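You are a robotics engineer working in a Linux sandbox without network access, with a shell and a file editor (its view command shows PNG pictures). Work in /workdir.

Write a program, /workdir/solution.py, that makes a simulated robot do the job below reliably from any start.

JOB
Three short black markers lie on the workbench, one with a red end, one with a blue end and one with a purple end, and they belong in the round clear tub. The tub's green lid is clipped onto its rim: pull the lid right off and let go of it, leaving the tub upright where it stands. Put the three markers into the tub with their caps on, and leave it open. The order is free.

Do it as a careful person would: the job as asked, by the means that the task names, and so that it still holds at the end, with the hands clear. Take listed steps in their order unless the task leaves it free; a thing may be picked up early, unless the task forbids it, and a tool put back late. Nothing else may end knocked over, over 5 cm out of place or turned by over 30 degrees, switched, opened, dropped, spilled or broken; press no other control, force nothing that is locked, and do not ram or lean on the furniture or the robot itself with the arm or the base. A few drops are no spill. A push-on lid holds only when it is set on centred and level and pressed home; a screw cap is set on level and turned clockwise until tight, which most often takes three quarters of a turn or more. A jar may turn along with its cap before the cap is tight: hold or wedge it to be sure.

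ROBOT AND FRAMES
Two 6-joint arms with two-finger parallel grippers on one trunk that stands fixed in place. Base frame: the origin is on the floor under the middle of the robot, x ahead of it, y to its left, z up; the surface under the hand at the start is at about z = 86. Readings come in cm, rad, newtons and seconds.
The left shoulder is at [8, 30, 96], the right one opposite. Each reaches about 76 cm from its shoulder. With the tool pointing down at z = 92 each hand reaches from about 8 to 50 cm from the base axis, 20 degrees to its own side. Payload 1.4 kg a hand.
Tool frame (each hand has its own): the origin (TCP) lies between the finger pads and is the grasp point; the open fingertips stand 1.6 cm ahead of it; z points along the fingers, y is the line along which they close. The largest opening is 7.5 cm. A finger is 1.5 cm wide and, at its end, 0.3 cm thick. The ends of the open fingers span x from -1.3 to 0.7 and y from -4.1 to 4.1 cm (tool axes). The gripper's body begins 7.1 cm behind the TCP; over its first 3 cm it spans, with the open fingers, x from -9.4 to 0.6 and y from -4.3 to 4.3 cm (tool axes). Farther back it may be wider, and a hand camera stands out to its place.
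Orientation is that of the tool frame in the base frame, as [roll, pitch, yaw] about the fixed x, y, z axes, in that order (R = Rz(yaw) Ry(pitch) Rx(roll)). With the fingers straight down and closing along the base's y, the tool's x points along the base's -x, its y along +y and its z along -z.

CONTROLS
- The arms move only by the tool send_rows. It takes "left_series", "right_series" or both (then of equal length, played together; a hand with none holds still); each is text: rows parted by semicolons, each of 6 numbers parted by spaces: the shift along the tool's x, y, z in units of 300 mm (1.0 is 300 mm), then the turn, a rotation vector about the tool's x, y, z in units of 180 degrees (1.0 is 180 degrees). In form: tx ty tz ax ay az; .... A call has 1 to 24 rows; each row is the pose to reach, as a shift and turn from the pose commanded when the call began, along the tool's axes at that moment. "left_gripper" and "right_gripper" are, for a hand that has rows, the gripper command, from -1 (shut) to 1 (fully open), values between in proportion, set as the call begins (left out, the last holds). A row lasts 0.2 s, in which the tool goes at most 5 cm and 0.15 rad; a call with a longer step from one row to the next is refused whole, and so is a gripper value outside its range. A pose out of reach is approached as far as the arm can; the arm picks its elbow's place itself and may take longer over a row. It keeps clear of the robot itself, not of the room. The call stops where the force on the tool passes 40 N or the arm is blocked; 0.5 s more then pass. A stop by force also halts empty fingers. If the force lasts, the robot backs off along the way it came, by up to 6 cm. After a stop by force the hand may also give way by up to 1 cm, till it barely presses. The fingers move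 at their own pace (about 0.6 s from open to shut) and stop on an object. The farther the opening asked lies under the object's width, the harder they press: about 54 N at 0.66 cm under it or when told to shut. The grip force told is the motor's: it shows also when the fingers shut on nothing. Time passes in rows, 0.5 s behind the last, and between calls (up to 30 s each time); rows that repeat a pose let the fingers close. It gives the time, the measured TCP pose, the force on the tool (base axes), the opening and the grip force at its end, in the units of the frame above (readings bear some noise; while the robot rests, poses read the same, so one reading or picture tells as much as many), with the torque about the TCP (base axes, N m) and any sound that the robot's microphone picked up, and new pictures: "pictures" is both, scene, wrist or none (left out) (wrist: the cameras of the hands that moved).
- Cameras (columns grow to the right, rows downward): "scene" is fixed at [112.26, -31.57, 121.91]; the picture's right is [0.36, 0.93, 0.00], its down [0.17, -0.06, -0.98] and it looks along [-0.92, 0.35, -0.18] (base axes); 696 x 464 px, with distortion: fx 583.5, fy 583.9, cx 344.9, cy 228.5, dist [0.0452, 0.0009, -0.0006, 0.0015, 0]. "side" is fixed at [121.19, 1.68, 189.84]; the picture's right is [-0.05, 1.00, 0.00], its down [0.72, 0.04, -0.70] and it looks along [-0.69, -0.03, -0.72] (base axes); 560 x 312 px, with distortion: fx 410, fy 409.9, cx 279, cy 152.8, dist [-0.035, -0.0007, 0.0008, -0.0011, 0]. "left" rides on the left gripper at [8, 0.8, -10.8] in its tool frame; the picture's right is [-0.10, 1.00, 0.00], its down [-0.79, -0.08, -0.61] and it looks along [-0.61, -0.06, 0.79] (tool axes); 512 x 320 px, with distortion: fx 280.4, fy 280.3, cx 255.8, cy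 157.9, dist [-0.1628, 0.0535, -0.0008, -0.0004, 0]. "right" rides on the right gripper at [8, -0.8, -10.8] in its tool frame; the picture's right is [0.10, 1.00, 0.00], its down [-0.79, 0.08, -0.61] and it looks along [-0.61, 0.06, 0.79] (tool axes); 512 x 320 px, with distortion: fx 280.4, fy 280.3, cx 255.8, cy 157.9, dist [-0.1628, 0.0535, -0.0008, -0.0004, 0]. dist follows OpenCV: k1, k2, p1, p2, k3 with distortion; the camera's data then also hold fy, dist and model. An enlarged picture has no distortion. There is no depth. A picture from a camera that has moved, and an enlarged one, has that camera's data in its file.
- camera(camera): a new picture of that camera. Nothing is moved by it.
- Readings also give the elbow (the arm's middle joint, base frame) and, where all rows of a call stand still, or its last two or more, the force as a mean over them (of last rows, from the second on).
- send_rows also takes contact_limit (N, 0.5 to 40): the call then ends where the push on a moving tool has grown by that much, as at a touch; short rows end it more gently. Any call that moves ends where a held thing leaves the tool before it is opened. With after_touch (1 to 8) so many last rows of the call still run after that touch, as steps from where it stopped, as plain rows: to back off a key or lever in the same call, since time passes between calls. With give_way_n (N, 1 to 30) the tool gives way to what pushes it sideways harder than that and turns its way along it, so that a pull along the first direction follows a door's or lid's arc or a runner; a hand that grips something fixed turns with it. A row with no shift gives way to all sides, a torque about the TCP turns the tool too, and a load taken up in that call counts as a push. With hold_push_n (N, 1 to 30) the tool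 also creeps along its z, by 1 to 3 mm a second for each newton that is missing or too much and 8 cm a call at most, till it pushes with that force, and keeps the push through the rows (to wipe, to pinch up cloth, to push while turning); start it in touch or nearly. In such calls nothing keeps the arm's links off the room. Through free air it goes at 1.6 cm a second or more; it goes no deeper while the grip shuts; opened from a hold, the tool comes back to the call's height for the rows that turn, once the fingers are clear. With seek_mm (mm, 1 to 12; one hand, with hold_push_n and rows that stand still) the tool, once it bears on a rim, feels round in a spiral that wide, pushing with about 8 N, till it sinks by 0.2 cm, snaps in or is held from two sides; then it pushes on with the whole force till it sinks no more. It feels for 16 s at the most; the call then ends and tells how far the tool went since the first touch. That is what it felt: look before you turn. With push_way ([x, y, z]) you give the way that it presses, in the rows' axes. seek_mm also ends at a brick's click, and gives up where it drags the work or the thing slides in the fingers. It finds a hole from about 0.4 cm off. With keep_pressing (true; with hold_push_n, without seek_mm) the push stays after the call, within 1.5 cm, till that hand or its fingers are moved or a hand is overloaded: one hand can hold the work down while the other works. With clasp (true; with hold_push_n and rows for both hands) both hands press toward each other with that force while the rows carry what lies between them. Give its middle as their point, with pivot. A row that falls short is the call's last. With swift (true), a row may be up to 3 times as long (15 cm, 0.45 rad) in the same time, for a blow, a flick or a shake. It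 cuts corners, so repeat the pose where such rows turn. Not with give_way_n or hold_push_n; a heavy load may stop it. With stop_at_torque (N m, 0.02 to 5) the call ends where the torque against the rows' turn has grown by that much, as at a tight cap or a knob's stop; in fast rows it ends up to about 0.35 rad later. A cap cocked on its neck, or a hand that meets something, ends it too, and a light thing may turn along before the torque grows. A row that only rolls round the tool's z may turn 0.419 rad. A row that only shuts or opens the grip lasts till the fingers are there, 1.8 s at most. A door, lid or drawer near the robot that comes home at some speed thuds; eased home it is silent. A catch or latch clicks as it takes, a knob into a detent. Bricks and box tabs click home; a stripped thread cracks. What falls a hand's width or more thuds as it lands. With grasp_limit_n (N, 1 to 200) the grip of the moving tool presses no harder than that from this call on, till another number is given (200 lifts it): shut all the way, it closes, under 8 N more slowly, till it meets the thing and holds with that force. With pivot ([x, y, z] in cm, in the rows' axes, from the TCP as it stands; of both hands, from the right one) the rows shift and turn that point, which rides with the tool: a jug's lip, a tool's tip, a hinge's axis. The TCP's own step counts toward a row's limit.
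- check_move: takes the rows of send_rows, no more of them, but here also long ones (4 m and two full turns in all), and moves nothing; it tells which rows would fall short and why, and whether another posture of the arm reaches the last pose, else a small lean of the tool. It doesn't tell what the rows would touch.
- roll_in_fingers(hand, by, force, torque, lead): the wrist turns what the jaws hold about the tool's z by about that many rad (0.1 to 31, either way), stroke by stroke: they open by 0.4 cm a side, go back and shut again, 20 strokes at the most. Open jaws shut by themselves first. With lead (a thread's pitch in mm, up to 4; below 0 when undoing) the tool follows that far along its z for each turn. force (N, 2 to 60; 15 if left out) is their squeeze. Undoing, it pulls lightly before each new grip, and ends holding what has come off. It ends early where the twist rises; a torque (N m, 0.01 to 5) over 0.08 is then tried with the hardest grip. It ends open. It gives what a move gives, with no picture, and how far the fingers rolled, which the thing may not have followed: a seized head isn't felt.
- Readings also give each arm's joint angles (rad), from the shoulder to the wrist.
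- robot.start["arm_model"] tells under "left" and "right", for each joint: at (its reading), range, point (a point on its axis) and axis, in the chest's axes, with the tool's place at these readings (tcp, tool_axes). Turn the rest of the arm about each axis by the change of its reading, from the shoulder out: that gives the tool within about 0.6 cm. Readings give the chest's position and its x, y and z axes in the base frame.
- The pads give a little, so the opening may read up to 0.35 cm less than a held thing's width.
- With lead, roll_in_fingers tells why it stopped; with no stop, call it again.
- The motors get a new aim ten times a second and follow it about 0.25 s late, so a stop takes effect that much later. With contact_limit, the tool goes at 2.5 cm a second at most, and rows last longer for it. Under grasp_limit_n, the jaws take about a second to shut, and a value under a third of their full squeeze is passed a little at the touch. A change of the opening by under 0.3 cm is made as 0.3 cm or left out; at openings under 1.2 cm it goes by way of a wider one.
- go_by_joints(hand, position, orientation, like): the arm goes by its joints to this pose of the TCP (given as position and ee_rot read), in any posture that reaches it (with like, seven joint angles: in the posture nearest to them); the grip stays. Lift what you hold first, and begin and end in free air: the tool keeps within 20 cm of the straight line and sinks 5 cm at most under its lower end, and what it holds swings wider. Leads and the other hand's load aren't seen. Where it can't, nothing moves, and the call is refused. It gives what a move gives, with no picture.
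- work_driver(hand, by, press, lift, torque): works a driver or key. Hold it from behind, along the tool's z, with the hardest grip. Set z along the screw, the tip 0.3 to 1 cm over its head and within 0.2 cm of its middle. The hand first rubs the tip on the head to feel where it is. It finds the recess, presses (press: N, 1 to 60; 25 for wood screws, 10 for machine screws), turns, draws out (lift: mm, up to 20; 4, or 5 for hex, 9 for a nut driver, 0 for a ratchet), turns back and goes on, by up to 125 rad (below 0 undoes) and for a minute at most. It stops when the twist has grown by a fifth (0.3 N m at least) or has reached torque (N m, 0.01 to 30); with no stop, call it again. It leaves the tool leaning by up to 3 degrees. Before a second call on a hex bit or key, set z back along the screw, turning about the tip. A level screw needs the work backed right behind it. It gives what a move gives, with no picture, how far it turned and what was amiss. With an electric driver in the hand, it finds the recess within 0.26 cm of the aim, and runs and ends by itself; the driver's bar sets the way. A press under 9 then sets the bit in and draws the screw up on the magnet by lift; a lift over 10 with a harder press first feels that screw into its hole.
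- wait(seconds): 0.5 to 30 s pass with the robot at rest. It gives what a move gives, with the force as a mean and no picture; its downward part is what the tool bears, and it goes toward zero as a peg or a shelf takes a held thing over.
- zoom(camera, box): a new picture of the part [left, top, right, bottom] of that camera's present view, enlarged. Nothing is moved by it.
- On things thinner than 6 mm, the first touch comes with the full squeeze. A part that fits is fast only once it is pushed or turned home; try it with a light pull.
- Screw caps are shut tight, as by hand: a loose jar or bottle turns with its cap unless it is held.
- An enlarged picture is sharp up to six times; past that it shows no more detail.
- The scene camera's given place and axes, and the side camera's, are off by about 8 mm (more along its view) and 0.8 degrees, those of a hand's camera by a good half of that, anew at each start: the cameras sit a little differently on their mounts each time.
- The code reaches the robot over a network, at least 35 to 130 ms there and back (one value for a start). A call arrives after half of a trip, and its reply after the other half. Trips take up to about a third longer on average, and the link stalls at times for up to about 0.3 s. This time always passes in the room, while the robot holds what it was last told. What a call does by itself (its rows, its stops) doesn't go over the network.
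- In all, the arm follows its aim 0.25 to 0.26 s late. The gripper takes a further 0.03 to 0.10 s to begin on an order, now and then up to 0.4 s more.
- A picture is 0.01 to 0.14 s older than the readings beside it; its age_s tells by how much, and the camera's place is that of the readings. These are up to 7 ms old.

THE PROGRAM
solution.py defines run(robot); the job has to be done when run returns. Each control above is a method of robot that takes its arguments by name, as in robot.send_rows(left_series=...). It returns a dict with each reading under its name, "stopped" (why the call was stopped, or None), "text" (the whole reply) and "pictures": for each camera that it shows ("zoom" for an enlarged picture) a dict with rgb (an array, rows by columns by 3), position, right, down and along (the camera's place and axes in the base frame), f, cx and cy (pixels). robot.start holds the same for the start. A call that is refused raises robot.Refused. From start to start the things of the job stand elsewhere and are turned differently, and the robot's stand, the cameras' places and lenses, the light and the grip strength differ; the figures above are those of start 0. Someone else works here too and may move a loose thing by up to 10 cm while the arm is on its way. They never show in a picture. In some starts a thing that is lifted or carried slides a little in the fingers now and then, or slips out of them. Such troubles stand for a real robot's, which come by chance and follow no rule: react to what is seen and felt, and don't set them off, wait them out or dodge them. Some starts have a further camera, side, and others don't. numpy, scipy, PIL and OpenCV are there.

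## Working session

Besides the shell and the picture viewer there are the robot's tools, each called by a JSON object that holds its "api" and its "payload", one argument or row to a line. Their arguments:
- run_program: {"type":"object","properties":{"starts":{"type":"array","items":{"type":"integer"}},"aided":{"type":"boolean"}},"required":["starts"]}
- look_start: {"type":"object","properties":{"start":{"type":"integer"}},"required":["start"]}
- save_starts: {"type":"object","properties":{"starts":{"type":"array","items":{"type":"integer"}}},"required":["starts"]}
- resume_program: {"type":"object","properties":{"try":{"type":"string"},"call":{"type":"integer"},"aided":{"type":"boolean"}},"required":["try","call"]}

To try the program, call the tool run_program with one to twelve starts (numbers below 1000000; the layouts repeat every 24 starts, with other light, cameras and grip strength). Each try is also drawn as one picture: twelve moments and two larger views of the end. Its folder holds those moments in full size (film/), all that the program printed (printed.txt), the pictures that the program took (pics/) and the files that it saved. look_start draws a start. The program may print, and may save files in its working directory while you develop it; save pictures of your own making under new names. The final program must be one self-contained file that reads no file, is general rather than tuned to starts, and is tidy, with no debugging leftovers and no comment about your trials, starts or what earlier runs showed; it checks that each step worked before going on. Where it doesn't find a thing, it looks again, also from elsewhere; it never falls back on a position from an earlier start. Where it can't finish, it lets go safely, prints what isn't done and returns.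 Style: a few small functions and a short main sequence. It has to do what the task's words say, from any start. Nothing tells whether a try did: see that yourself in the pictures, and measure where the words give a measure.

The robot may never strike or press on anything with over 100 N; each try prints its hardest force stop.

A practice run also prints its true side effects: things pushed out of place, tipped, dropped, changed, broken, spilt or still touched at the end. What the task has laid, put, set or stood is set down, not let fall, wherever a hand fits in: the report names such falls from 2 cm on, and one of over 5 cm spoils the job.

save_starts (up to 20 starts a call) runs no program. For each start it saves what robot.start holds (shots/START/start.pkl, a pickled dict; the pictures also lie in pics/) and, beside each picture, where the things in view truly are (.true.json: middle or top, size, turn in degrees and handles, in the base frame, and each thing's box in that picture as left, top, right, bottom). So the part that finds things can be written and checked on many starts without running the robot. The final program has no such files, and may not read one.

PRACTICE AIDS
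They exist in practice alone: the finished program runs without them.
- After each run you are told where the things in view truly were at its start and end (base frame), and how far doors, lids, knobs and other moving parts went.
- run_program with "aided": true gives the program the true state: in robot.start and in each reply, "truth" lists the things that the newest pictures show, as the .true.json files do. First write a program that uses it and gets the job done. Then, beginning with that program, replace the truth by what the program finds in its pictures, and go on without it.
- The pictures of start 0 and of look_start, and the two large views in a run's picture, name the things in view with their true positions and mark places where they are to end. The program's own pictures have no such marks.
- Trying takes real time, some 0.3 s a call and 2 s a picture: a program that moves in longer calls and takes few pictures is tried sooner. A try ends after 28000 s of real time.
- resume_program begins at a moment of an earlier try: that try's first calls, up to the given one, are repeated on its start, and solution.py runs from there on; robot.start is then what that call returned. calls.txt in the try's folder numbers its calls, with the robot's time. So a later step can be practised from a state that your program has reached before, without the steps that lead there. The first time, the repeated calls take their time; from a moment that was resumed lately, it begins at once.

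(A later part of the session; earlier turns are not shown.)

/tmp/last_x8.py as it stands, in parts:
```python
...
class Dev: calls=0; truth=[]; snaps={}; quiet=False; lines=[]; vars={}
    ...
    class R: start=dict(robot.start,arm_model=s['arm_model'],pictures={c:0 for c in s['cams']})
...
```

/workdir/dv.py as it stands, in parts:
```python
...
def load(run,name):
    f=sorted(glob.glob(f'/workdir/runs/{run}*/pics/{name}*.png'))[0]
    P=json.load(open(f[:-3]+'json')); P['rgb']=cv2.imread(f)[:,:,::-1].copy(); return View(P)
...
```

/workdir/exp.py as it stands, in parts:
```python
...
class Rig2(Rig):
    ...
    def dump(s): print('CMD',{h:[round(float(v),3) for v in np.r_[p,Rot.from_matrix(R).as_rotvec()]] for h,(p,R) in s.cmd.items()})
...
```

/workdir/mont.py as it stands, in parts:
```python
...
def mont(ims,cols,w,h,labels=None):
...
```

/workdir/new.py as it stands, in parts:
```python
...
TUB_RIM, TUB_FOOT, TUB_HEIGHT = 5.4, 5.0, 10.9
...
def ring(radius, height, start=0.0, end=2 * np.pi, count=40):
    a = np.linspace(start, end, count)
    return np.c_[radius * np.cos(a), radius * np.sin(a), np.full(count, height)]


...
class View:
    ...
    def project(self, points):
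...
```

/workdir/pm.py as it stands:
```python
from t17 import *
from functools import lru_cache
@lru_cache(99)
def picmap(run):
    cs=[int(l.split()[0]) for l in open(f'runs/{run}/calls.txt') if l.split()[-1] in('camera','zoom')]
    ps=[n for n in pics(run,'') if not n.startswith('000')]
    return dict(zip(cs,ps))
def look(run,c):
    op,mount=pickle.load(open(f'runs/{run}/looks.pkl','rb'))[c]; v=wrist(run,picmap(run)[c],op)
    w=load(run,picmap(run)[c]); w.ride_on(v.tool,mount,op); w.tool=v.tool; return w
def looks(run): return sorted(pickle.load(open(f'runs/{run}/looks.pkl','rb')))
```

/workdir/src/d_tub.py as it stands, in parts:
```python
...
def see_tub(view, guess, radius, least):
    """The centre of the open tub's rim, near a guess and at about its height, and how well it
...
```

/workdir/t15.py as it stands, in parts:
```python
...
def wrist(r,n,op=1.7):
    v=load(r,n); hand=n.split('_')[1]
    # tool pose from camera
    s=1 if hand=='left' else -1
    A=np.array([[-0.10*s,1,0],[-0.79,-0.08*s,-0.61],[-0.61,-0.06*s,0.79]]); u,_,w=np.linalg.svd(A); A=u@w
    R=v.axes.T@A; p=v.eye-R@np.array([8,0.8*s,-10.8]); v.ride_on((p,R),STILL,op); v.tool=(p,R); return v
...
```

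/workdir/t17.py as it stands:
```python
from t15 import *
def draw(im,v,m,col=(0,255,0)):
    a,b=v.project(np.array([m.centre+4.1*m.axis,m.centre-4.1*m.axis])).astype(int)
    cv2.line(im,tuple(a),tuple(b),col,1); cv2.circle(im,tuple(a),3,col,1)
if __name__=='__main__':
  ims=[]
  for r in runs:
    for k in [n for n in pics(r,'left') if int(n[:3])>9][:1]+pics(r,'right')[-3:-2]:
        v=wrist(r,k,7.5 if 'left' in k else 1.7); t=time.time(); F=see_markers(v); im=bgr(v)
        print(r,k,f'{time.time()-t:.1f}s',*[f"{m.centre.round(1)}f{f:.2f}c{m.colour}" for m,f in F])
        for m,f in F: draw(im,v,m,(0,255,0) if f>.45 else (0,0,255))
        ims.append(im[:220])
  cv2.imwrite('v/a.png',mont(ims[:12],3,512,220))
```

{"api": "run_program", "payload": {
  "starts": [49440,50449,51458,52467,53476,54485,55494,56503,57512,58521,59530,60539]
}}

```text
start 49440: the program ran to its end; ended at 339 s after 181 calls; force stops 0; side effects: none; picture: runs/052_start49440/film.png
truly, at the start (base frame, cm): parts tub middle [50.1, -11.9, 91.5], turned 95.0 degrees; mini marker middle [47.3, 0.0, 86.9], turned -90.0 degrees; mini marker middle [53.3, 6.0, 86.9], turned -90.0 degrees; mini marker middle [47.3, 13.0, 86.9], turned -90.0 degrees; marker cap middle [44.3, 13.0, 86.9], turned -90.0 degrees; parts tub lid middle [50.1, -11.9, 96.7], turned 95.0 degrees; thick printed peg middle [65.5, -29.5, 87.5], turned -90.0 degrees; marker cap middle [50.3, 6.0, 86.9], turned -90.0 degrees; printed peg middle [67.0, -24.5, 87.5], turned -90.0 degrees; printed hook middle [68.1, -36.6, 86.4], turned -140.0 degrees; marker cap middle [44.3, 0.0, 86.9], turned -90.0 degrees; model kit runner middle [71.0, 21.0, 86.3], turned -84.0 degrees; model gear middle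 [72.5, 24.2, 86.3], turned -84.0 degrees; model wheel middle [69.7, 18.3, 86.3], turned -84.0 degrees; index card middle [68.0, -11.5, 86.1], turned -94.0 degrees; printed roller middle [72.8, 41.4, 89.5], turned -90.0 degrees
truly, at the end (base frame, cm): parts tub middle [51.3, -10.7, 91.5], turned 98.0 degrees; mini marker middle [51.4, -9.3, 87.3], turned -76.0 degrees; mini marker middle [52.5, -11.6, 88.0], turned 135.0 degrees; mini marker middle [51.1, -10.6, 88.4], turned -127.0 degrees; parts tub lid middle [47.8, -28.9, 86.5], turned 89.0 degrees; marker cap middle [48.7, -12.2, 87.6], turned -127.0 degrees; marker cap middle [50.1, -13.4, 87.5], turned 135.0 degrees; marker cap middle [48.5, -10.0, 87.3], turned -76.0 degrees; thick printed peg middle [65.5, -29.5, 87.5], turned -90.0 degrees; printed peg middle [67.0, -24.5, 87.5], turned -90.0 degrees; printed hook middle [68.1, -36.6, 86.4], turned -140.0 degrees; bent steel tab middle [72.2, 37.0, 88.7], turned to 40.0 degrees (shut -20.0, open 70.0); model kit runner middle [71.0, 21.0, 86.3], turned -84.0 degrees; model gear middle [72.5, 24.2, 86.3], turned -84.0 degrees; model wheel middle [69.7, 18.3, 86.3], turned -84.0 degrees; printed roller middle [72.8, 41.4, 89.5], turned -90.0 degrees
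truly, parts that move: slotted bracket slides from -5 (shut) to 5 (open) mm: 0 at the start, 0 to 0 on the way, 0 at the end; bent steel tab turns from -20 (shut) to 70 (open) degrees: 40 at the start, 40 to 40 on the way, 40 at the end
done

start 50449: the program ran to its end; ended at 297 s after 160 calls; force stops 0; side effects: none; picture: runs/052_start50449/film.png
truly, at the start (base frame, cm): parts tub middle [49.6, -17.3, 91.5], turned 46.0 degrees; mini marker middle [42.3, 0.0, 86.9], turned -90.0 degrees; mini marker middle [48.3, 6.0, 86.9], turned -90.0 degrees; mini marker middle [42.3, 13.0, 86.9], turned -90.0 degrees; marker cap middle [39.3, 13.0, 86.9], turned -90.0 degrees; parts tub lid middle [49.6, -17.3, 96.7], turned 46.0 degrees; thick printed peg middle [60.5, -29.5, 87.5], turned -90.0 degrees; printed peg middle [62.0, -24.5, 87.5], turned -90.0 degrees; printed hook middle [63.1, -36.6, 86.4], turned -140.0 degrees; marker cap middle [45.3, 6.0, 86.9], turned -90.0 degrees; model kit runner middle [66.0, 21.0, 86.3], turned -84.0 degrees; model gear middle [67.5, 24.2, 86.3], turned -84.0 degrees; model wheel middle [64.7, 18.3, 86.3], turned -84.0 degrees; index card middle [63.0, -11.5, 86.1], turned -94.0 degrees; marker cap middle [39.3, 0.0, 86.9], turned -90.0 degrees; printed hook middle [70.1, -27.9, 86.4], turned -65.0 degrees
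truly, at the end (base frame, cm): parts tub middle [50.7, -16.1, 91.5], turned 41.0 degrees; mini marker middle [51.1, -15.7, 87.2], turned -75.0 degrees; mini marker middle [51.4, -17.4, 87.2], turned -75.0 degrees; mini marker middle [50.7, -14.5, 88.4], turned -71.0 degrees; parts tub lid middle [47.7, -33.6, 86.5], turned 14.0 degrees; marker cap middle [48.6, -18.2, 87.2], turned -75.0 degrees; marker cap middle [47.8, -15.3, 88.4], turned -71.0 degrees; marker cap middle [48.3, -16.4, 87.2], turned -75.0 degrees; thick printed peg middle [60.5, -29.5, 87.5], turned -90.0 degrees; printed peg middle [62.0, -24.5, 87.5], turned -90.0 degrees; printed hook middle [63.1, -36.6, 86.4], turned -140.0 degrees; split pin middle [66.0, 41.4, 89.6], turned -90.0 degrees; bent steel tab middle [67.2, 37.0, 88.7], turned to 40.0 degrees (shut -20.0, open 70.0); printed roller middle [67.8, 41.4, 89.5], turned -90.0 degrees; model kit runner middle [66.0, 21.0, 86.3], turned -84.0 degrees; model gear middle [67.5, 24.2, 86.3], turned -84.0 degrees
truly, parts that move: slotted bracket slides from -5 (shut) to 5 (open) mm: 0 at the start, 0 to 0 on the way, 0 at the end; bent steel tab turns from -20 (shut) to 70 (open) degrees: 40 at the start, 40 to 40 on the way, 40 at the end; bench scale tare button slides from 0 (shut) to 2 (open) mm: -0 at the start, -0 to -0 on the way, -0 at the end
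done

start 51458: the program ran to its end; ended at 320 s after 182 calls; force stops 0; side effects: none; picture: runs/052_start51458/film.png
truly, at the start (base frame, cm): parts tub middle [44.8, -25.5, 91.5], turned 134.0 degrees; mini marker middle [42.3, 0.0, 86.9], turned -90.0 degrees; mini marker middle [48.3, 6.0, 86.9], turned -90.0 degrees; mini marker middle [42.3, 13.0, 86.9], turned -90.0 degrees; marker cap middle [39.3, 13.0, 86.9], turned -90.0 degrees; parts tub lid middle [44.8, -25.5, 96.7], turned 134.0 degrees; marker cap middle [45.3, 6.0, 86.9], turned -90.0 degrees; thick printed peg middle [60.5, -29.5, 87.5], turned -90.0 degrees; printed hook middle [63.1, -36.6, 86.4], turned -140.0 degrees; model kit runner middle [66.0, 21.0, 86.3], turned -84.0 degrees; model wheel middle [64.7, 18.3, 86.3], turned -84.0 degrees; printed peg middle [62.0, -24.5, 87.5], turned -90.0 degrees; marker cap middle [39.3, 0.0, 86.9], turned -90.0 degrees; bench scale tare button middle [62.9, -60.5, 87.9], slid to -0.0 (shut 0.0, open 0.2); small socket screw middle [67.8, 47.2, 88.7], turned to 0.0 degrees (shut 0.0, open 200.0); printed test cube middle [71.0, -38.5, 87.0], turned -75.0 degrees
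truly, at the end (base frame, cm): parts tub middle [45.6, -24.6, 91.5], turned 136.0 degrees; mini marker middle [46.3, -25.7, 87.2], turned -71.0 degrees; mini marker middle [45.7, -23.1, 87.2], turned 99.0 degrees; mini marker middle [45.6, -24.5, 88.3], turned -85.0 degrees; marker cap middle [42.7, -25.2, 87.9], turned -85.0 degrees; marker cap middle [43.5, -26.6, 87.2], turned -71.0 degrees; marker cap middle [42.7, -23.6, 87.2], turned 99.0 degrees; parts tub lid middle [42.1, -42.0, 86.5], turned 120.0 degrees; thick printed peg middle [60.5, -29.5, 87.5], turned -90.0 degrees; printed peg middle [62.0, -24.5, 87.5], turned -90.0 degrees; printed hook middle [63.1, -36.6, 86.4], turned -140.0 degrees; bent steel tab middle [67.2, 37.0, 88.7], turned to 40.0 degrees (shut -20.0, open 70.0); printed roller middle [67.8, 41.4, 89.5], turned -90.0 degrees; model kit runner middle [66.0, 21.0, 86.3], turned -84.0 degrees; model gear middle [67.5, 24.2, 86.3], turned -84.0 degrees; model wheel middle [64.7, 18.3, 86.3], turned -84.0 degrees
truly, parts that move: bench scale tare button slides from 0 (shut) to 2 (open) mm: -0 at the start, -0 to -0 on the way, -0 at the end; small socket screw turns from 0 (shut) to 200 (open) degrees: 0 at the start, 0 to 0 on the way, 0 at the end; slotted bracket slides from -5 (shut) to 5 (open) mm: 0 at the start, 0 to 0 on the way, 0 at the end; big socket screw turns from 0 (shut) to 200 (open) degrees: 0 at the start, 0 to 0 on the way, 0 at the end; bent steel tab turns from -20 (shut) to 70 (open) degrees: 40 at the start, 40 to 40 on the way, 40 at the end
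done

start 52467: the program ran to its end; ended at 612 s after 330 calls; force stops 0; side effects: none; picture: runs/052_start52467/film.png
truly, at the start (base frame, cm): parts tub middle [59.6, -9.5, 91.5], turned -7.0 degrees; mini marker middle [52.3, 0.0, 86.9], turned -90.0 degrees; mini marker middle [58.3, 6.0, 86.9], turned -90.0 degrees; mini marker middle [52.3, 13.0, 86.9], turned -90.0 degrees; marker cap middle [49.3, 13.0, 86.9], turned -90.0 degrees; marker cap middle [55.3, 6.0, 86.9], turned -90.0 degrees; parts tub lid middle [59.6, -9.5, 96.7], turned -7.0 degrees; thick printed peg middle [70.5, -29.5, 87.5], turned -90.0 degrees; marker cap middle [49.3, 0.0, 86.9], turned -90.0 degrees; printed peg middle [72.0, -24.5, 87.5], turned -90.0 degrees; model kit runner middle [76.0, 21.0, 86.3], turned -84.0 degrees; model wheel middle [74.7, 18.3, 86.3], turned -84.0 degrees; model gear middle [77.5, 24.2, 86.3], turned -84.0 degrees; index card middle [73.0, -11.5, 86.1], turned -94.0 degrees; printed roller middle [77.8, 41.4, 89.5], turned -90.0 degrees; printed hook middle [80.1, -27.9, 86.4], turned -65.0 degrees
truly, at the end (base frame, cm): parts tub middle [60.7, -9.8, 91.5], turned -10.0 degrees; mini marker middle [61.0, -8.5, 87.2], turned -88.0 degrees; mini marker middle [60.9, -11.0, 87.2], turned -94.0 degrees; mini marker middle [61.7, -9.8, 88.9], turned 154.0 degrees; parts tub lid middle [56.1, -28.6, 86.5], turned -28.0 degrees; marker cap middle [58.0, -10.8, 87.2], turned -94.0 degrees; marker cap middle [60.4, -12.5, 88.9], turned 154.0 degrees; marker cap middle [58.1, -8.6, 87.2], turned -88.0 degrees; thick printed peg middle [70.5, -29.5, 87.5], turned -90.0 degrees; printed peg middle [72.0, -24.5, 87.5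], turned -90.0 degrees
truly, parts that move: bent steel tab turns from -20 (shut) to 70 (open) degrees: 40 at the start, 40 to 40 on the way, 40 at the end
setback: the open tub was not found
done

start 53476: the program ran to its end; ended at 320 s after 171 calls; force stops 0; side effects: none; picture: runs/052_start53476/film.png
truly, at the start (base frame, cm): parts tub middle [46.2, -25.0, 91.5], turned 2.0 degrees; mini marker middle [47.3, 0.0, 86.9], turned -90.0 degrees; mini marker middle [53.3, 6.0, 86.9], turned -90.0 degrees; mini marker middle [47.3, 13.0, 86.9], turned -90.0 degrees; marker cap middle [44.3, 13.0, 86.9], turned -90.0 degrees; parts tub lid middle [46.2, -25.0, 96.7], turned 2.0 degrees; marker cap middle [50.3, 6.0, 86.9], turned -90.0 degrees; marker cap middle [44.3, 0.0, 86.9], turned -90.0 degrees; model kit runner middle [71.0, 21.0, 86.3], turned -84.0 degrees; model gear middle [72.5, 24.2, 86.3], turned -84.0 degrees; model wheel middle [69.7, 18.3, 86.3], turned -84.0 degrees; thick printed peg middle [65.5, -29.5, 87.5], turned -90.0 degrees; printed peg middle [67.0, -24.5, 87.5], turned -90.0 degrees; printed hook middle [68.1, -36.6, 86.4], turned -140.0 degrees; slotted bracket middle [73.2, 49.5, 88.2], slid to 0.0 (shut -0.5, open 0.5); index card middle [68.5, 3.5, 86.1], turned -87.0 degrees
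truly, at the end (base frame, cm): parts tub middle [47.0, -24.4, 91.5], turned -2.0 degrees; mini marker middle [47.6, -23.1, 87.2], turned -98.0 degrees; mini marker middle [47.4, -24.3, 88.4], turned -97.0 degrees; mini marker middle [47.3, -25.6, 87.2], turned 82.0 degrees; marker cap middle [44.5, -23.9, 88.4], turned -97.0 degrees; marker cap middle [44.4, -25.1, 87.2], turned 82.0 degrees; marker cap middle [44.6, -22.6, 87.2], turned -98.0 degrees; parts tub lid middle [50.4, -42.8, 86.5], turned -26.0 degrees; thick printed peg middle [65.5, -29.5, 87.5], turned -90.0 degrees; printed peg middle [67.0, -24.5, 87.5], turned -90.0 degrees; printed hook middle [68.1, -36.6, 86.4], turned -140.0 degrees; bent steel tab middle [72.2, 37.0, 88.7], turned to 40.0 degrees (shut -20.0, open 70.0)
truly, parts that move: slotted bracket slides from -5 (shut) to 5 (open) mm: 0 at the start, 0 to 0 on the way, 0 at the end; bent steel tab turns from -20 (shut) to 70 (open) degrees: 40 at the start, 40 to 40 on the way, 40 at the end; bench scale tare button slides from 0 (shut) to 2 (open) mm: -0 at the start, -0 to -0 on the way, -0 at the end
done

start 54485: the program ran to its end; ended at 517 s after 268 calls; force stops 0; side effects: none; picture: runs/052_start54485/film.png
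truly, at the start (base frame, cm): parts tub middle [56.7, -11.8, 91.5], turned -57.0 degrees; mini marker middle [52.3, 0.0, 86.9], turned -90.0 degrees; mini marker middle [58.3, 6.0, 86.9], turned -90.0 degrees; mini marker middle [52.3, 13.0, 86.9], turned -90.0 degrees; marker cap middle [49.3, 13.0, 86.9], turned -90.0 degrees; parts tub lid middle [56.7, -11.8, 96.7], turned -57.0 degrees; marker cap middle [55.3, 6.0, 86.9], turned -90.0 degrees; thick printed peg middle [70.5, -29.5, 87.5], turned -90.0 degrees; marker cap middle [49.3, 0.0, 86.9], turned -90.0 degrees; printed peg middle [72.0, -24.5, 87.5], turned -90.0 degrees; printed hook middle [73.1, -36.6, 86.4], turned -140.0 degrees; model kit runner middle [76.0, 21.0, 86.3], turned -84.0 degrees; model wheel middle [74.7, 18.3, 86.3], turned -84.0 degrees; model gear middle [77.5, 24.2, 86.3], turned -84.0 degrees; index card middle [73.0, -11.5, 86.1], turned -94.0 degrees; printed roller middle [77.8, 41.4, 89.5], turned -90.0 degrees
truly, at the end (base frame, cm): parts tub middle [57.3, -11.1, 91.5], turned -62.0 degrees; mini marker middle [58.2, -12.3, 87.2], turned -70.0 degrees; mini marker middle [58.1, -9.7, 88.1], turned -125.0 degrees; mini marker middle [57.2, -11.1, 88.4], turned -101.0 degrees; parts tub lid middle [54.2, -29.3, 86.5], turned -74.0 degrees; marker cap middle [55.4, -13.3, 87.2], turned -70.0 degrees; marker cap middle [54.4, -10.5, 87.6], turned -101.0 degrees; marker cap middle [55.3, -9.0, 87.5], turned -125.0 degrees; thick printed peg middle [70.5, -29.5, 87.5], turned -90.0 degrees
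truly, parts that move: bench scale tare button slides from 0 (shut) to 2 (open) mm: -0 at the start, -0 to -0 on the way, -0 at the end; bent steel tab turns from -20 (shut) to 70 (open) degrees: 40 at the start, 40 to 40 on the way, 40 at the end
done

start 55494: the program ran to its end; ended at 307 s after 167 calls; force stops 0; side effects: none; picture: runs/052_start55494/film.png
truly, at the start (base frame, cm): parts tub middle [47.8, -9.0, 91.5], turned 95.0 degrees; mini marker middle [42.3, 0.0, 86.9], turned -90.0 degrees; mini marker middle [48.3, 6.0, 86.9], turned -90.0 degrees; mini marker middle [42.3, 13.0, 86.9], turned -90.0 degrees; marker cap middle [39.3, 13.0, 86.9], turned -90.0 degrees; thick printed peg middle [60.5, -29.5, 87.5], turned -90.0 degrees; printed peg middle [62.0, -24.5, 87.5], turned -90.0 degrees; parts tub lid middle [47.8, -9.0, 96.7], turned 95.0 degrees; printed hook middle [63.1, -36.6, 86.4], turned -140.0 degrees; marker cap middle [45.3, 6.0, 86.9], turned -90.0 degrees; model kit runner middle [66.0, 21.0, 86.3], turned -84.0 degrees; model gear middle [67.5, 24.2, 86.3], turned -84.0 degrees; model wheel middle [64.7, 18.3, 86.3], turned -84.0 degrees; index card middle [63.0, -11.5, 86.1], turned -94.0 degrees; marker cap middle [39.3, 0.0, 86.9], turned -90.0 degrees; printed hook middle [70.1, -27.9, 86.4], turned -65.0 degrees
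truly, at the end (base frame, cm): parts tub middle [48.0, -7.8, 91.5], turned 96.0 degrees; mini marker middle [47.9, -7.9, 88.2], turned 155.0 degrees; mini marker middle [48.2, -6.5, 87.2], turned -79.0 degrees; mini marker middle [48.9, -9.1, 87.2], turned -69.0 degrees; parts tub lid middle [45.0, -27.1, 86.5], turned 73.0 degrees; marker cap middle [46.1, -10.1, 87.2], turned -69.0 degrees; marker cap middle [45.1, -8.7, 87.8], turned 155.0 degrees; marker cap middle [45.2, -7.0, 87.2], turned -79.0 degrees; thick printed peg middle [60.5, -29.5, 87.5], turned -90.0 degrees; printed peg middle [62.0, -24.5, 87.5], turned -90.0 degrees; printed hook middle [63.1, -36.6, 86.4], turned -140.0 degrees; split pin middle [66.0, 41.4, 89.6], turned -90.0 degrees; bent steel tab middle [67.2, 37.0, 88.7], turned to 40.0 degrees (shut -20.0, open 70.0); printed roller middle [67.8, 41.4, 89.5], turned -90.0 degrees; model gear middle [67.5, 24.2, 86.3], turned -84.0 degrees; model kit runner middle [66.0, 21.0, 86.3], turned -84.0 degrees
truly, parts that move: slotted bracket slides from -5 (shut) to 5 (open) mm: 0 at the start, 0 to 0 on the way, 0 at the end; big socket screw turns from 0 (shut) to 200 (open) degrees: 0 at the start, 0 to 0 on the way, 0 at the end; bent steel tab turns from -20 (shut) to 70 (open) degrees: 40 at the start, 40 to 40 on the way, 40 at the end; bench scale tare button slides from 0 (shut) to 2 (open) mm: -0 at the start, -0 to -0 on the way, -0 at the end
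done

start 56503: the program ran to its end; ended at 355 s after 199 calls; force stops 0; side effects: none; picture: runs/052_start56503/film.png
truly, at the start (base frame, cm): parts tub middle [57.0, -20.2, 91.5], turned -86.0 degrees; mini marker middle [47.3, -5.0, 86.9], turned -90.0 degrees; mini marker middle [53.3, 1.0, 86.9], turned -90.0 degrees; mini marker middle [47.3, 8.0, 86.9], turned -90.0 degrees; parts tub lid middle [57.0, -20.2, 96.7], turned -86.0 degrees; marker cap middle [44.3, 8.0, 86.9], turned -90.0 degrees; marker cap middle [44.3, -5.0, 86.9], turned -90.0 degrees; thick printed peg middle [65.5, -34.5, 87.5], turned -90.0 degrees; printed peg middle [67.0, -29.5, 87.5], turned -90.0 degrees; printed hook middle [68.1, -41.6, 86.4], turned -140.0 degrees; marker cap middle [50.3, 1.0, 86.9], turned -90.0 degrees; index card middle [68.0, -16.5, 86.1], turned -94.0 degrees; split pin middle [71.0, 36.4, 89.6], turned -90.0 degrees; bent steel tab middle [72.2, 32.0, 88.7], turned to 40.0 degrees (shut -20.0, open 70.0); printed roller middle [72.8, 36.4, 89.5], turned -90.0 degrees; model gear middle [72.5, 19.2, 86.3], turned -84.0 degrees
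truly, at the end (base frame, cm): parts tub middle [59.0, -19.2, 91.5], turned -79.0 degrees; mini marker middle [58.5, -20.6, 87.2], turned -120.0 degrees; mini marker middle [59.3, -17.7, 87.9], turned -71.0 degrees; mini marker middle [59.8, -19.4, 88.2], turned 56.0 degrees; parts tub lid middle [55.7, -36.6, 86.5], turned -100.0 degrees; marker cap middle [56.9, -19.3, 88.9], turned 56.0 degrees; marker cap middle [56.0, -19.2, 87.2], turned -120.0 degrees; marker cap middle [56.4, -17.7, 88.5], turned -71.0 degrees; thick printed peg middle [65.5, -34.5, 87.5], turned -90.0 degrees; printed peg middle [67.0, -29.5, 87.5], turned -90.0 degrees; printed hook middle [68.1, -41.6, 86.4], turned -140.0 degrees; split pin middle [71.0, 36.4, 89.6], turned -90.0 degrees; index card middle [68.0, -16.5, 86.1], turned -94.0 degrees; bent steel tab middle [72.2, 32.0, 88.7], turned to 40.0 degrees (shut -20.0, open 70.0); printed roller middle [72.8, 36.4, 89.5], turned -90.0 degrees
truly, parts that move: bent steel tab turns from -20 (shut) to 70 (open) degrees: 40 at the start, 40 to 40 on the way, 40 at the end; bench scale tare button slides from 0 (shut) to 2 (open) mm: -0 at the start, -0 to -0 on the way, -0 at the end
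done

start 57512: the program ran to its end; ended at 334 s after 184 calls; force stops 0; side effects: none; picture: runs/052_start57512/film.png
truly, at the start (base frame, cm): parts tub middle [52.9, -16.5, 91.5], turned 172.0 degrees; mini marker middle [47.3, 0.0, 86.9], turned -90.0 degrees; mini marker middle [53.3, 6.0, 86.9], turned -90.0 degrees; mini marker middle [47.3, 13.0, 86.9], turned -90.0 degrees; marker cap middle [44.3, 13.0, 86.9], turned -90.0 degrees; parts tub lid middle [52.9, -16.5, 96.7], turned 172.0 degrees; thick printed peg middle [65.5, -29.5, 87.5], turned -90.0 degrees; marker cap middle [50.3, 6.0, 86.9], turned -90.0 degrees; printed peg middle [67.0, -24.5, 87.5], turned -90.0 degrees; printed hook middle [68.1, -36.6, 86.4], turned -140.0 degrees; marker cap middle [44.3, 0.0, 86.9], turned -90.0 degrees; model kit runner middle [71.0, 21.0, 86.3], turned -84.0 degrees; model gear middle [72.5, 24.2, 86.3], turned -84.0 degrees; model wheel middle [69.7, 18.3, 86.3], turned -84.0 degrees; index card middle [68.0, -11.5, 86.1], turned -94.0 degrees; printed hook middle [75.1, -27.9, 86.4], turned -65.0 degrees
truly, at the end (base frame, cm): parts tub middle [54.3, -15.9, 91.5], turned 178.0 degrees; mini marker middle [54.7, -14.5, 87.2], turned -93.0 degrees; mini marker middle [54.7, -16.2, 87.2], turned -93.0 degrees; mini marker middle [54.6, -17.4, 88.4], turned -90.0 degrees; parts tub lid middle [51.7, -33.2, 86.5], turned 153.0 degrees; marker cap middle [51.6, -17.3, 88.3], turned -90.0 degrees; marker cap middle [51.7, -16.0, 87.2], turned -93.0 degrees; marker cap middle [51.8, -14.3, 87.2], turned -93.0 degrees; thick printed peg middle [65.5, -29.5, 87.5], turned -90.0 degrees; printed peg middle [67.0, -24.5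, 87.5], turned -90.0 degrees; printed hook middle [68.1, -36.6, 86.4], turned -140.0 degrees; bent steel tab middle [72.2, 37.0, 88.7], turned to 40.0 degrees (shut -20.0, open 70.0); model kit runner middle [71.0, 21.0, 86.3], turned -84.0 degrees
truly, parts that move: bent steel tab turns from -20 (shut) to 70 (open) degrees: 40 at the start, 40 to 40 on the way, 40 at the end; bench scale tare button slides from 0 (shut) to 2 (open) mm: -0 at the start, -0 to -0 on the way, -0 at the end
done

start 58521: the program ran to its end; ended at 392 s after 203 calls; force stops 0; side effects: none; picture: runs/052_start58521/film.png
truly, at the start (base frame, cm): parts tub middle [48.7, -8.3, 91.5], turned 53.0 degrees; mini marker middle [47.3, 5.0, 86.9], turned -90.0 degrees; mini marker middle [53.3, 11.0, 86.9], turned -90.0 degrees; mini marker middle [47.3, 18.0, 86.9], turned -90.0 degrees; marker cap middle [44.3, 18.0, 86.9], turned -90.0 degrees; marker cap middle [50.3, 11.0, 86.9], turned -90.0 degrees; parts tub lid middle [48.7, -8.3, 96.7], turned 53.0 degrees; marker cap middle [44.3, 5.0, 86.9], turned -90.0 degrees; thick printed peg middle [65.5, -24.5, 87.5], turned -90.0 degrees; printed hook middle [68.1, -31.6, 86.4], turned -140.0 degrees; printed peg middle [67.0, -19.5, 87.5], turned -90.0 degrees; model wheel middle [69.7, 23.3, 86.3], turned -84.0 degrees; model kit runner middle [71.0, 26.0, 86.3], turned -84.0 degrees; model gear middle [72.5, 29.2, 86.3], turned -84.0 degrees; bent steel tab middle [72.2, 42.0, 88.7], turned to 40.0 degrees (shut -20.0, open 70.0); index card middle [68.5, 8.5, 86.1], turned -87.0 degrees
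truly, at the end (base frame, cm): parts tub middle [48.9, -8.1, 91.5], turned 56.0 degrees; mini marker middle [49.0, -6.7, 87.2], turned -77.0 degrees; mini marker middle [49.9, -9.2, 87.2], turned -62.0 degrees; mini marker middle [48.9, -8.2, 88.2], turned -46.0 degrees; parts tub lid middle [46.9, -27.0, 86.5], turned 30.0 degrees; marker cap middle [47.3, -10.6, 87.2], turned -62.0 degrees; marker cap middle [46.2, -9.2, 87.6], turned -46.0 degrees; marker cap middle [46.1, -7.4, 87.2], turned -77.0 degrees; thick printed peg middle [65.5, -24.5, 87.5], turned -90.0 degrees; printed hook middle [68.1, -31.6, 86.4], turned -140.0 degrees; printed peg middle [67.0, -19.5, 87.5], turned -90.0 degrees; model wheel middle [69.7, 23.3, 86.3], turned -84.0 degrees; model kit runner middle [71.0, 26.0, 86.3], turned -84.0 degrees; model gear middle [72.5, 29.2, 86.3], turned -84.0 degrees
truly, parts that move: bent steel tab turns from -20 (shut) to 70 (open) degrees: 40 at the start, 40 to 40 on the way, 40 at the end
done

start 59530: the program ran to its end; ended at 316 s after 170 calls; force stops 0; side effects: none; picture: runs/052_start59530/film.png
truly, at the start (base frame, cm): parts tub middle [44.2, -10.6, 91.5], turned 87.0 degrees; mini marker middle [42.3, 0.0, 86.9], turned -90.0 degrees; mini marker middle [48.3, 6.0, 86.9], turned -90.0 degrees; mini marker middle [42.3, 13.0, 86.9], turned -90.0 degrees; marker cap middle [39.3, 13.0, 86.9], turned -90.0 degrees; thick printed peg middle [60.5, -29.5, 87.5], turned -90.0 degrees; parts tub lid middle [44.2, -10.6, 96.7], turned 87.0 degrees; printed peg middle [62.0, -24.5, 87.5], turned -90.0 degrees; printed hook middle [63.1, -36.6, 86.4], turned -140.0 degrees; marker cap middle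 [45.3, 6.0, 86.9], turned -90.0 degrees; model gear middle [67.5, 24.2, 86.3], turned -84.0 degrees; model kit runner middle [66.0, 21.0, 86.3], turned -84.0 degrees; bent steel tab middle [67.2, 37.0, 88.7], turned to 40.0 degrees (shut -20.0, open 70.0); model wheel middle [64.7, 18.3, 86.3], turned -84.0 degrees; index card middle [63.0, -11.5, 86.1], turned -94.0 degrees; marker cap middle [39.3, 0.0, 86.9], turned -90.0 degrees
truly, at the end (base frame, cm): parts tub middle [44.7, -9.7, 91.5], turned 84.0 degrees; mini marker middle [45.5, -9.5, 88.3], turned -68.0 degrees; mini marker middle [44.6, -8.4, 87.2], turned -70.0 degrees; mini marker middle [45.6, -10.8, 87.2], turned 116.0 degrees; parts tub lid middle [42.4, -27.6, 86.5], turned 58.0 degrees; marker cap middle [43.0, -12.1, 87.2], turned 116.0 degrees; marker cap middle [42.7, -10.6, 88.2], turned -68.0 degrees; marker cap middle [41.8, -9.4, 87.2], turned -67.0 degrees; thick printed peg middle [60.5, -29.5, 87.5], turned -90.0 degrees; printed peg middle [62.0, -24.5, 87.5], turned -90.0 degrees; printed hook middle [63.1, -36.6, 86.4], turned -140.0 degrees; split pin middle [66.0, 41.4, 89.6], turned -90.0 degrees; bent steel tab middle [67.2, 37.0, 88.7], turned to 40.0 degrees (shut -20.0, open 70.0); printed roller middle [67.8, 41.4, 89.5], turned -90.0 degrees; model kit runner middle [66.0, 21.0, 86.3], turned -84.0 degrees; model gear middle [67.5, 24.2, 86.3], turned -84.0 degrees
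truly, parts that move: bent steel tab turns from -20 (shut) to 70 (open) degrees: 40 at the start, 40 to 40 on the way, 40 at the end; bench scale tare button slides from 0 (shut) to 2 (open) mm: -0 at the start, -0 to -0 on the way, -0 at the end
done

start 60539: the program ran to its end; ended at 466 s after 250 calls; force stops 0; side effects: none; picture: runs/052_start60539/film.png
truly, at the start (base frame, cm): parts tub middle [50.1, -22.8, 91.5], turned -17.0 degrees; mini marker middle [52.3, 0.0, 86.9], turned -90.0 degrees; mini marker middle [58.3, 6.0, 86.9], turned -90.0 degrees; mini marker middle [52.3, 13.0, 86.9], turned -90.0 degrees; marker cap middle [49.3, 13.0, 86.9], turned -90.0 degrees; parts tub lid middle [50.1, -22.8, 96.7], turned -17.0 degrees; marker cap middle [55.3, 6.0, 86.9], turned -90.0 degrees; marker cap middle [49.3, 0.0, 86.9], turned -90.0 degrees; model kit runner middle [76.0, 21.0, 86.3], turned -84.0 degrees; model wheel middle [74.7, 18.3, 86.3], turned -84.0 degrees; model gear middle [77.5, 24.2, 86.3], turned -84.0 degrees; printed roller middle [77.8, 41.4, 89.5], turned -90.0 degrees; thick printed peg middle [70.5, -29.5, 87.5], turned -90.0 degrees; printed peg middle [72.0, -24.5, 87.5], turned -90.0 degrees; slotted bracket middle [78.2, 49.5, 88.2], slid to 0.0 (shut -0.5, open 0.5); printed hook middle [73.1, -36.6, 86.4], turned -140.0 degrees
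truly, at the end (base frame, cm): parts tub middle [50.7, -22.3, 91.5], turned -16.0 degrees; mini marker middle [50.9, -20.8, 87.2], turned -81.0 degrees; mini marker middle [50.8, -23.8, 87.7], turned 94.0 degrees; mini marker middle [51.2, -22.2, 88.2], turned -108.0 degrees; marker cap middle [47.9, -23.2, 88.0], turned 94.0 degrees; marker cap middle [48.4, -21.9, 89.0], turned -108.0 degrees; marker cap middle [47.9, -21.3, 87.2], turned -81.0 degrees; parts tub lid middle [52.6, -40.3, 86.5], turned -45.0 degrees; thick printed peg middle [70.5, -29.5, 87.5], turned -90.0 degrees; printed peg middle [72.0, -24.5, 87.5], turned -90.0 degrees
truly, parts that move: slotted bracket slides from -5 (shut) to 5 (open) mm: 0 at the start, 0 to 0 on the way, 0 at the end; bench scale tare button slides from 0 (shut) to 2 (open) mm: -0 at the start, -0 to -0 on the way, -0 at the end; bent steel tab turns from -20 (shut) to 70 (open) degrees: 40 at the start, 40 to 40 on the way, 40 at the end
done
```

```bash
cd /workdir && cat src/d_tub.py; cat > t53.py <<'E'
from pm import *
import sys
r=sys.argv[1]; tub=np.array([float(sys.argv[2]),float(sys.argv[3]),97])
ims=[];lab=[]
for c,n in picmap(r).items():
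    if 'right' in n and c>55:
        v=wrist(r,n,1.6); p,R=v.tool
        if p[2]>104 and p[0]>39.5 or (p[2]>104 and R[2,2]>-.88):
            s,f=see_tub(v,tub,13,0.65); print(c,p.round(1),s.round(1),round(f,2))
            im=bgr(v); q=v.project(s+ring(TUB_RIM,0)).astype(np.int32); cv2.polylines(im,[q],True,(0,255,0),1); ims.append(im); lab.append(f'{c} {f:.2f}')
pickle.dump((ims,lab),open('t53.pkl','wb'))
E
python t53.py 052_start52467 61.5 -9.5
```

```text
# ---------------------------------------------------------------- seeing the open tub

EDGE_STEPS = np.array([[0.15], [0.15], [0.18], [0.15], [0.08]])  # foot, side, far rim, side, near rim


def tub_edges(eye, trials, count=24):
    """The tub's edges for each trial (rim centre and tilt), with more plastic on their left."""
    to = eye - trials[:, :3]
    taper = (TUB_RIM - TUB_FOOT) / TUB_HEIGHT
    middle = np.arctan2(to[:, 1], to[:, 0])[:, None, None]
    half = np.arccos(np.minimum(0.99, (TUB_RIM + taper * to[:, 2]) / np.hypot(*to[:, :2].T)))
    t, one = np.linspace(0.04, 0.96, count), np.ones(count)
    halves = np.array([2 * t - 1, one, 1 - 2 * t, -one, 1 - 2 * t])
    angle = middle + half[:, None, None] * halves + np.outer([0, 0, 2 * np.pi, 0, 0], t)
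    depth = TUB_HEIGHT * np.array([one, 1 - t, 0 * t, t, 0 * t]) + 0 * angle
    radius = TUB_RIM - taper * depth
    spokes = np.stack([radius * np.cos(angle), radius * np.sin(angle), -depth], -1)
    tilts = np.c_[trials[:, 3:], np.zeros(len(trials))]
    return trials[:, None, None, :3] + spokes + np.cross(tilts[:, None, None], spokes)


def tub_score(view, width):
    """A measure of how well trials lie on the steps from wood to paler plastic."""
    light = np.log(cv2.GaussianBlur(view.rgb, (0, 0), 0.55 * width) + 20)
    pale = light[..., 2] - light[..., 0]

    def score(trials):
        pixels = view.project(tub_edges(view.eye, trials))
        along = np.gradient(pixels, axis=2)
        inward = width * unit(along) @ [[0, -1], [1, 0]]
        step = sample(pale, pixels + inward) - sample(pale, pixels - inward)
        shown = sample(view.clear, pixels) * np.linalg.norm(along, axis=-1).clip(0, 5)
        likely = np.tanh(2 * step / EDGE_STEPS) / (1 + (0.4 * step / EDGE_STEPS) ** 4)
        return (likely * shown).sum((1, 2)) / (shown.sum((1, 2)) + 100)

    return score


def see_tub(view, guess, radius, least):
    """The centre of the open tub's rim, near a guess and at about its height, and how well it
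    fits; not at all where less than the least share of its edges is in view."""
    coarse, fine = tub_score(view, 4), tub_score(view, 2.5)

    def doubt(trials):
        return 0.15 * (trials[:, 2] - guess[2]) ** 2 + 10 * (trials[:, 3:] ** 2).sum(1)

    shifts = np.mgrid[-radius:radius:0.5, -radius:radius:0.5].reshape(2, -1).T
    trials = np.r_[guess, 0, 0] + np.pad(shifts, ((0, 0), (0, 3)))
    best, spread = trials[coarse(trials).argmax()], np.array([0.5, 0.5, 0.3, 0.03, 0.03])
    for score, scale in ((coarse, 1), (fine, 0.5)):
        best = climb(lambda trials: score(trials) - doubt(trials), best, scale * spread, 200, 8)
    shown = sample(view.clear, view.project(tub_edges(view.eye, best[None]))).mean()
    return best[:3], fine(best[None])[0] * (shown > least)


75 [ 46.7 -14.7 106.4] [61.8 -9.2 96.9] 0.36
77 [ 43.1  -6.6 107.7] [ 68.4 -22.7  96.9] 0.33
79 [ 49.7 -23.4 107.1] [67.4 -3.9 97.1] 0.37
81 [ 46.4 -14.5 107.3] [ 64.8 -15.6  97. ] 0.32
85 [ 44.2 -25.5 107.2] [67.5 -5.4 97. ] 0.0
87 [ 38.7   1.6 107.1] [62.5 -9.5 97.1] 0.43
108 [ 44.4  -6.2 106.9] [62.3 -9.7 97. ] 0.38
110 [ 50.7 -23.4 107.6] [67.4 -3.6 97. ] 0.35
112 [ 47.6 -14.5 106.3] [ 64.5 -15.5  96.8] 0.39
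114 [ 40.5  -7.6 107. ] [ 68.5 -22.9  96.8] 0.35
116 [ 46.9 -25.  106.8] [65.9 -6.3 97. ] 0.0
118 [ 40.    1.7 107.1] [63.5  1.7 97. ] 0.33
120 [ 52.  -32.4 107.3] [ 60.7 -12.9  97. ] 0.32
122 [ 50.5 -13.6 106.8] [66.7 -4.3 96.8] 0.3
134 [ 43.4  -5.9 106.8] [62.6 -9.3 97. ] 0.34
136 [ 49.6 -22.8 107.6] [61.2 -9.9 96.8] 0.47
171 [ 43.5  -7.  106.8] [62.5 -9.3 97. ] 0.39
173 [ 48.7 -24.1 107.3] [67.1 -4.  97. ] 0.32
175 [ 47.8 -14.8 106.3] [ 64.8 -15.6  97. ] 0.32
179 [ 45.3 -25.6 107.1] [67.7 -4.7 97.1] 0.0
181 [ 38.4   1.2 107. ] [63.7  1.6 96.7] 0.32
183 [ 50.7 -33.2 107.5] [ 60.6 -13.4  97.1] 0.31
185 [ 50.2 -13.6 106.6] [67.1 -4.  97. ] 0.32
187 [ 42.9  -7.1 106.7] [62.7 -9.3 96.9] 0.38
189 [ 49.3 -24.1 107.5] [67.2 -4.1 97. ] 0.34
191 [ 47.4 -14.7 105.9] [75.3  3.1 97. ] 0.0
195 [ 45.3 -25.4 107.3] [67.8 -4.8 97.1] 0.0
197 [ 38.4   1.  107. ] [62.7 -9.8 96.9] 0.4
199 [ 50.5 -33.3 107.4] [63.1 -9.3 97. ] 0.34
201 [ 50.3 -13.8 106.8] [61.3 -9.  97. ] 0.45
228 [ 43.3  -6.1 107. ] [62.7 -9.6 97. ] 0.37
230 [ 49.7 -23.1 107.6] [66.6 -3.1 97. ] 0.33
242 [ 43.3  -7.4 106.9] [ 62.2 -10.5  96.9] 0.42
244 [ 49.1 -24.6 107.3] [ 60.9 -11.3  97. ] 0.47
278 [ 44.9  -7.4 107.1] [ 62.1 -10.2  97.2] 0.32
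280 [ 50.1 -24.4 107.3] [ 61.  -11.3  96.9] 0.48
305 [ 44.4  -7.4 107. ] [53.8 -6.9 97.1] 0.32
307 [ 50.3 -24.1 107.7] [67.2 -2.9 97. ] 0.34
319 [ 44.3  -7.  106.6] [ 67.9 -22.6  97. ] 0.3
321 [ 50.  -24.4 107.7] [ 60.7 -11.4  97. ] 0.5
```

```bash
cd /workdir && python - <<'E'
from pm import *
ims,lab=pickle.load(open('t53.pkl','rb'))
idx=[0,1,2,5,6,7,8,14,15,16,17,18]
cv2.imwrite('v/a.png',mont([ims[i] for i in idx],3,512,320,[lab[i] for i in idx]))
E
grep -n "see_tub" src/*.py; ls t4*.py; head -30 t47.py
```

```text
src/d_tub.py:39:def see_tub(view, guess, radius, least):
src/g_stow.py:154:        seen, fit = see_tub(view, places[-1], 13, 0.65)
src/g_stow.py:181:    closer, fit = see_tub(view, rim, 2, 0.3)
t4.py
t40.py
t41.py
t42.py
t43.py
t44.py
t45.py
t46.py
t47.py
t48.py
t49.py
from pm import *
import re,glob
ims=[];lab=[]
for r in sys.argv[1:]:
    m=re.search(r'(\d+): +free_spot \[(.*?)\]',open(f'runs/{r}/log.txt').read()); v=look(r,int(m[1])); s=np.array([float(x) for x in m[2].split()])
    col,seen=from_above(v,TABLE); im=np.ascontiguousarray((col*seen[...,None])[...,::-1].astype(np.uint8))
    for x in range(30,80,10): cv2.line(im,(0,int((x-20)/CELL)),(8,int((x-20)/CELL)),(0,255,255))
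    cv2.circle(im,(int((s[1]+60)/CELL),int((s[0]-20)/CELL)),int(8/CELL),(0,0,255)); ims.append(im[:,:340]); lab.append(r[4:])
cv2.imwrite('v/a.png',mont(ims,3,510,348,lab))
```

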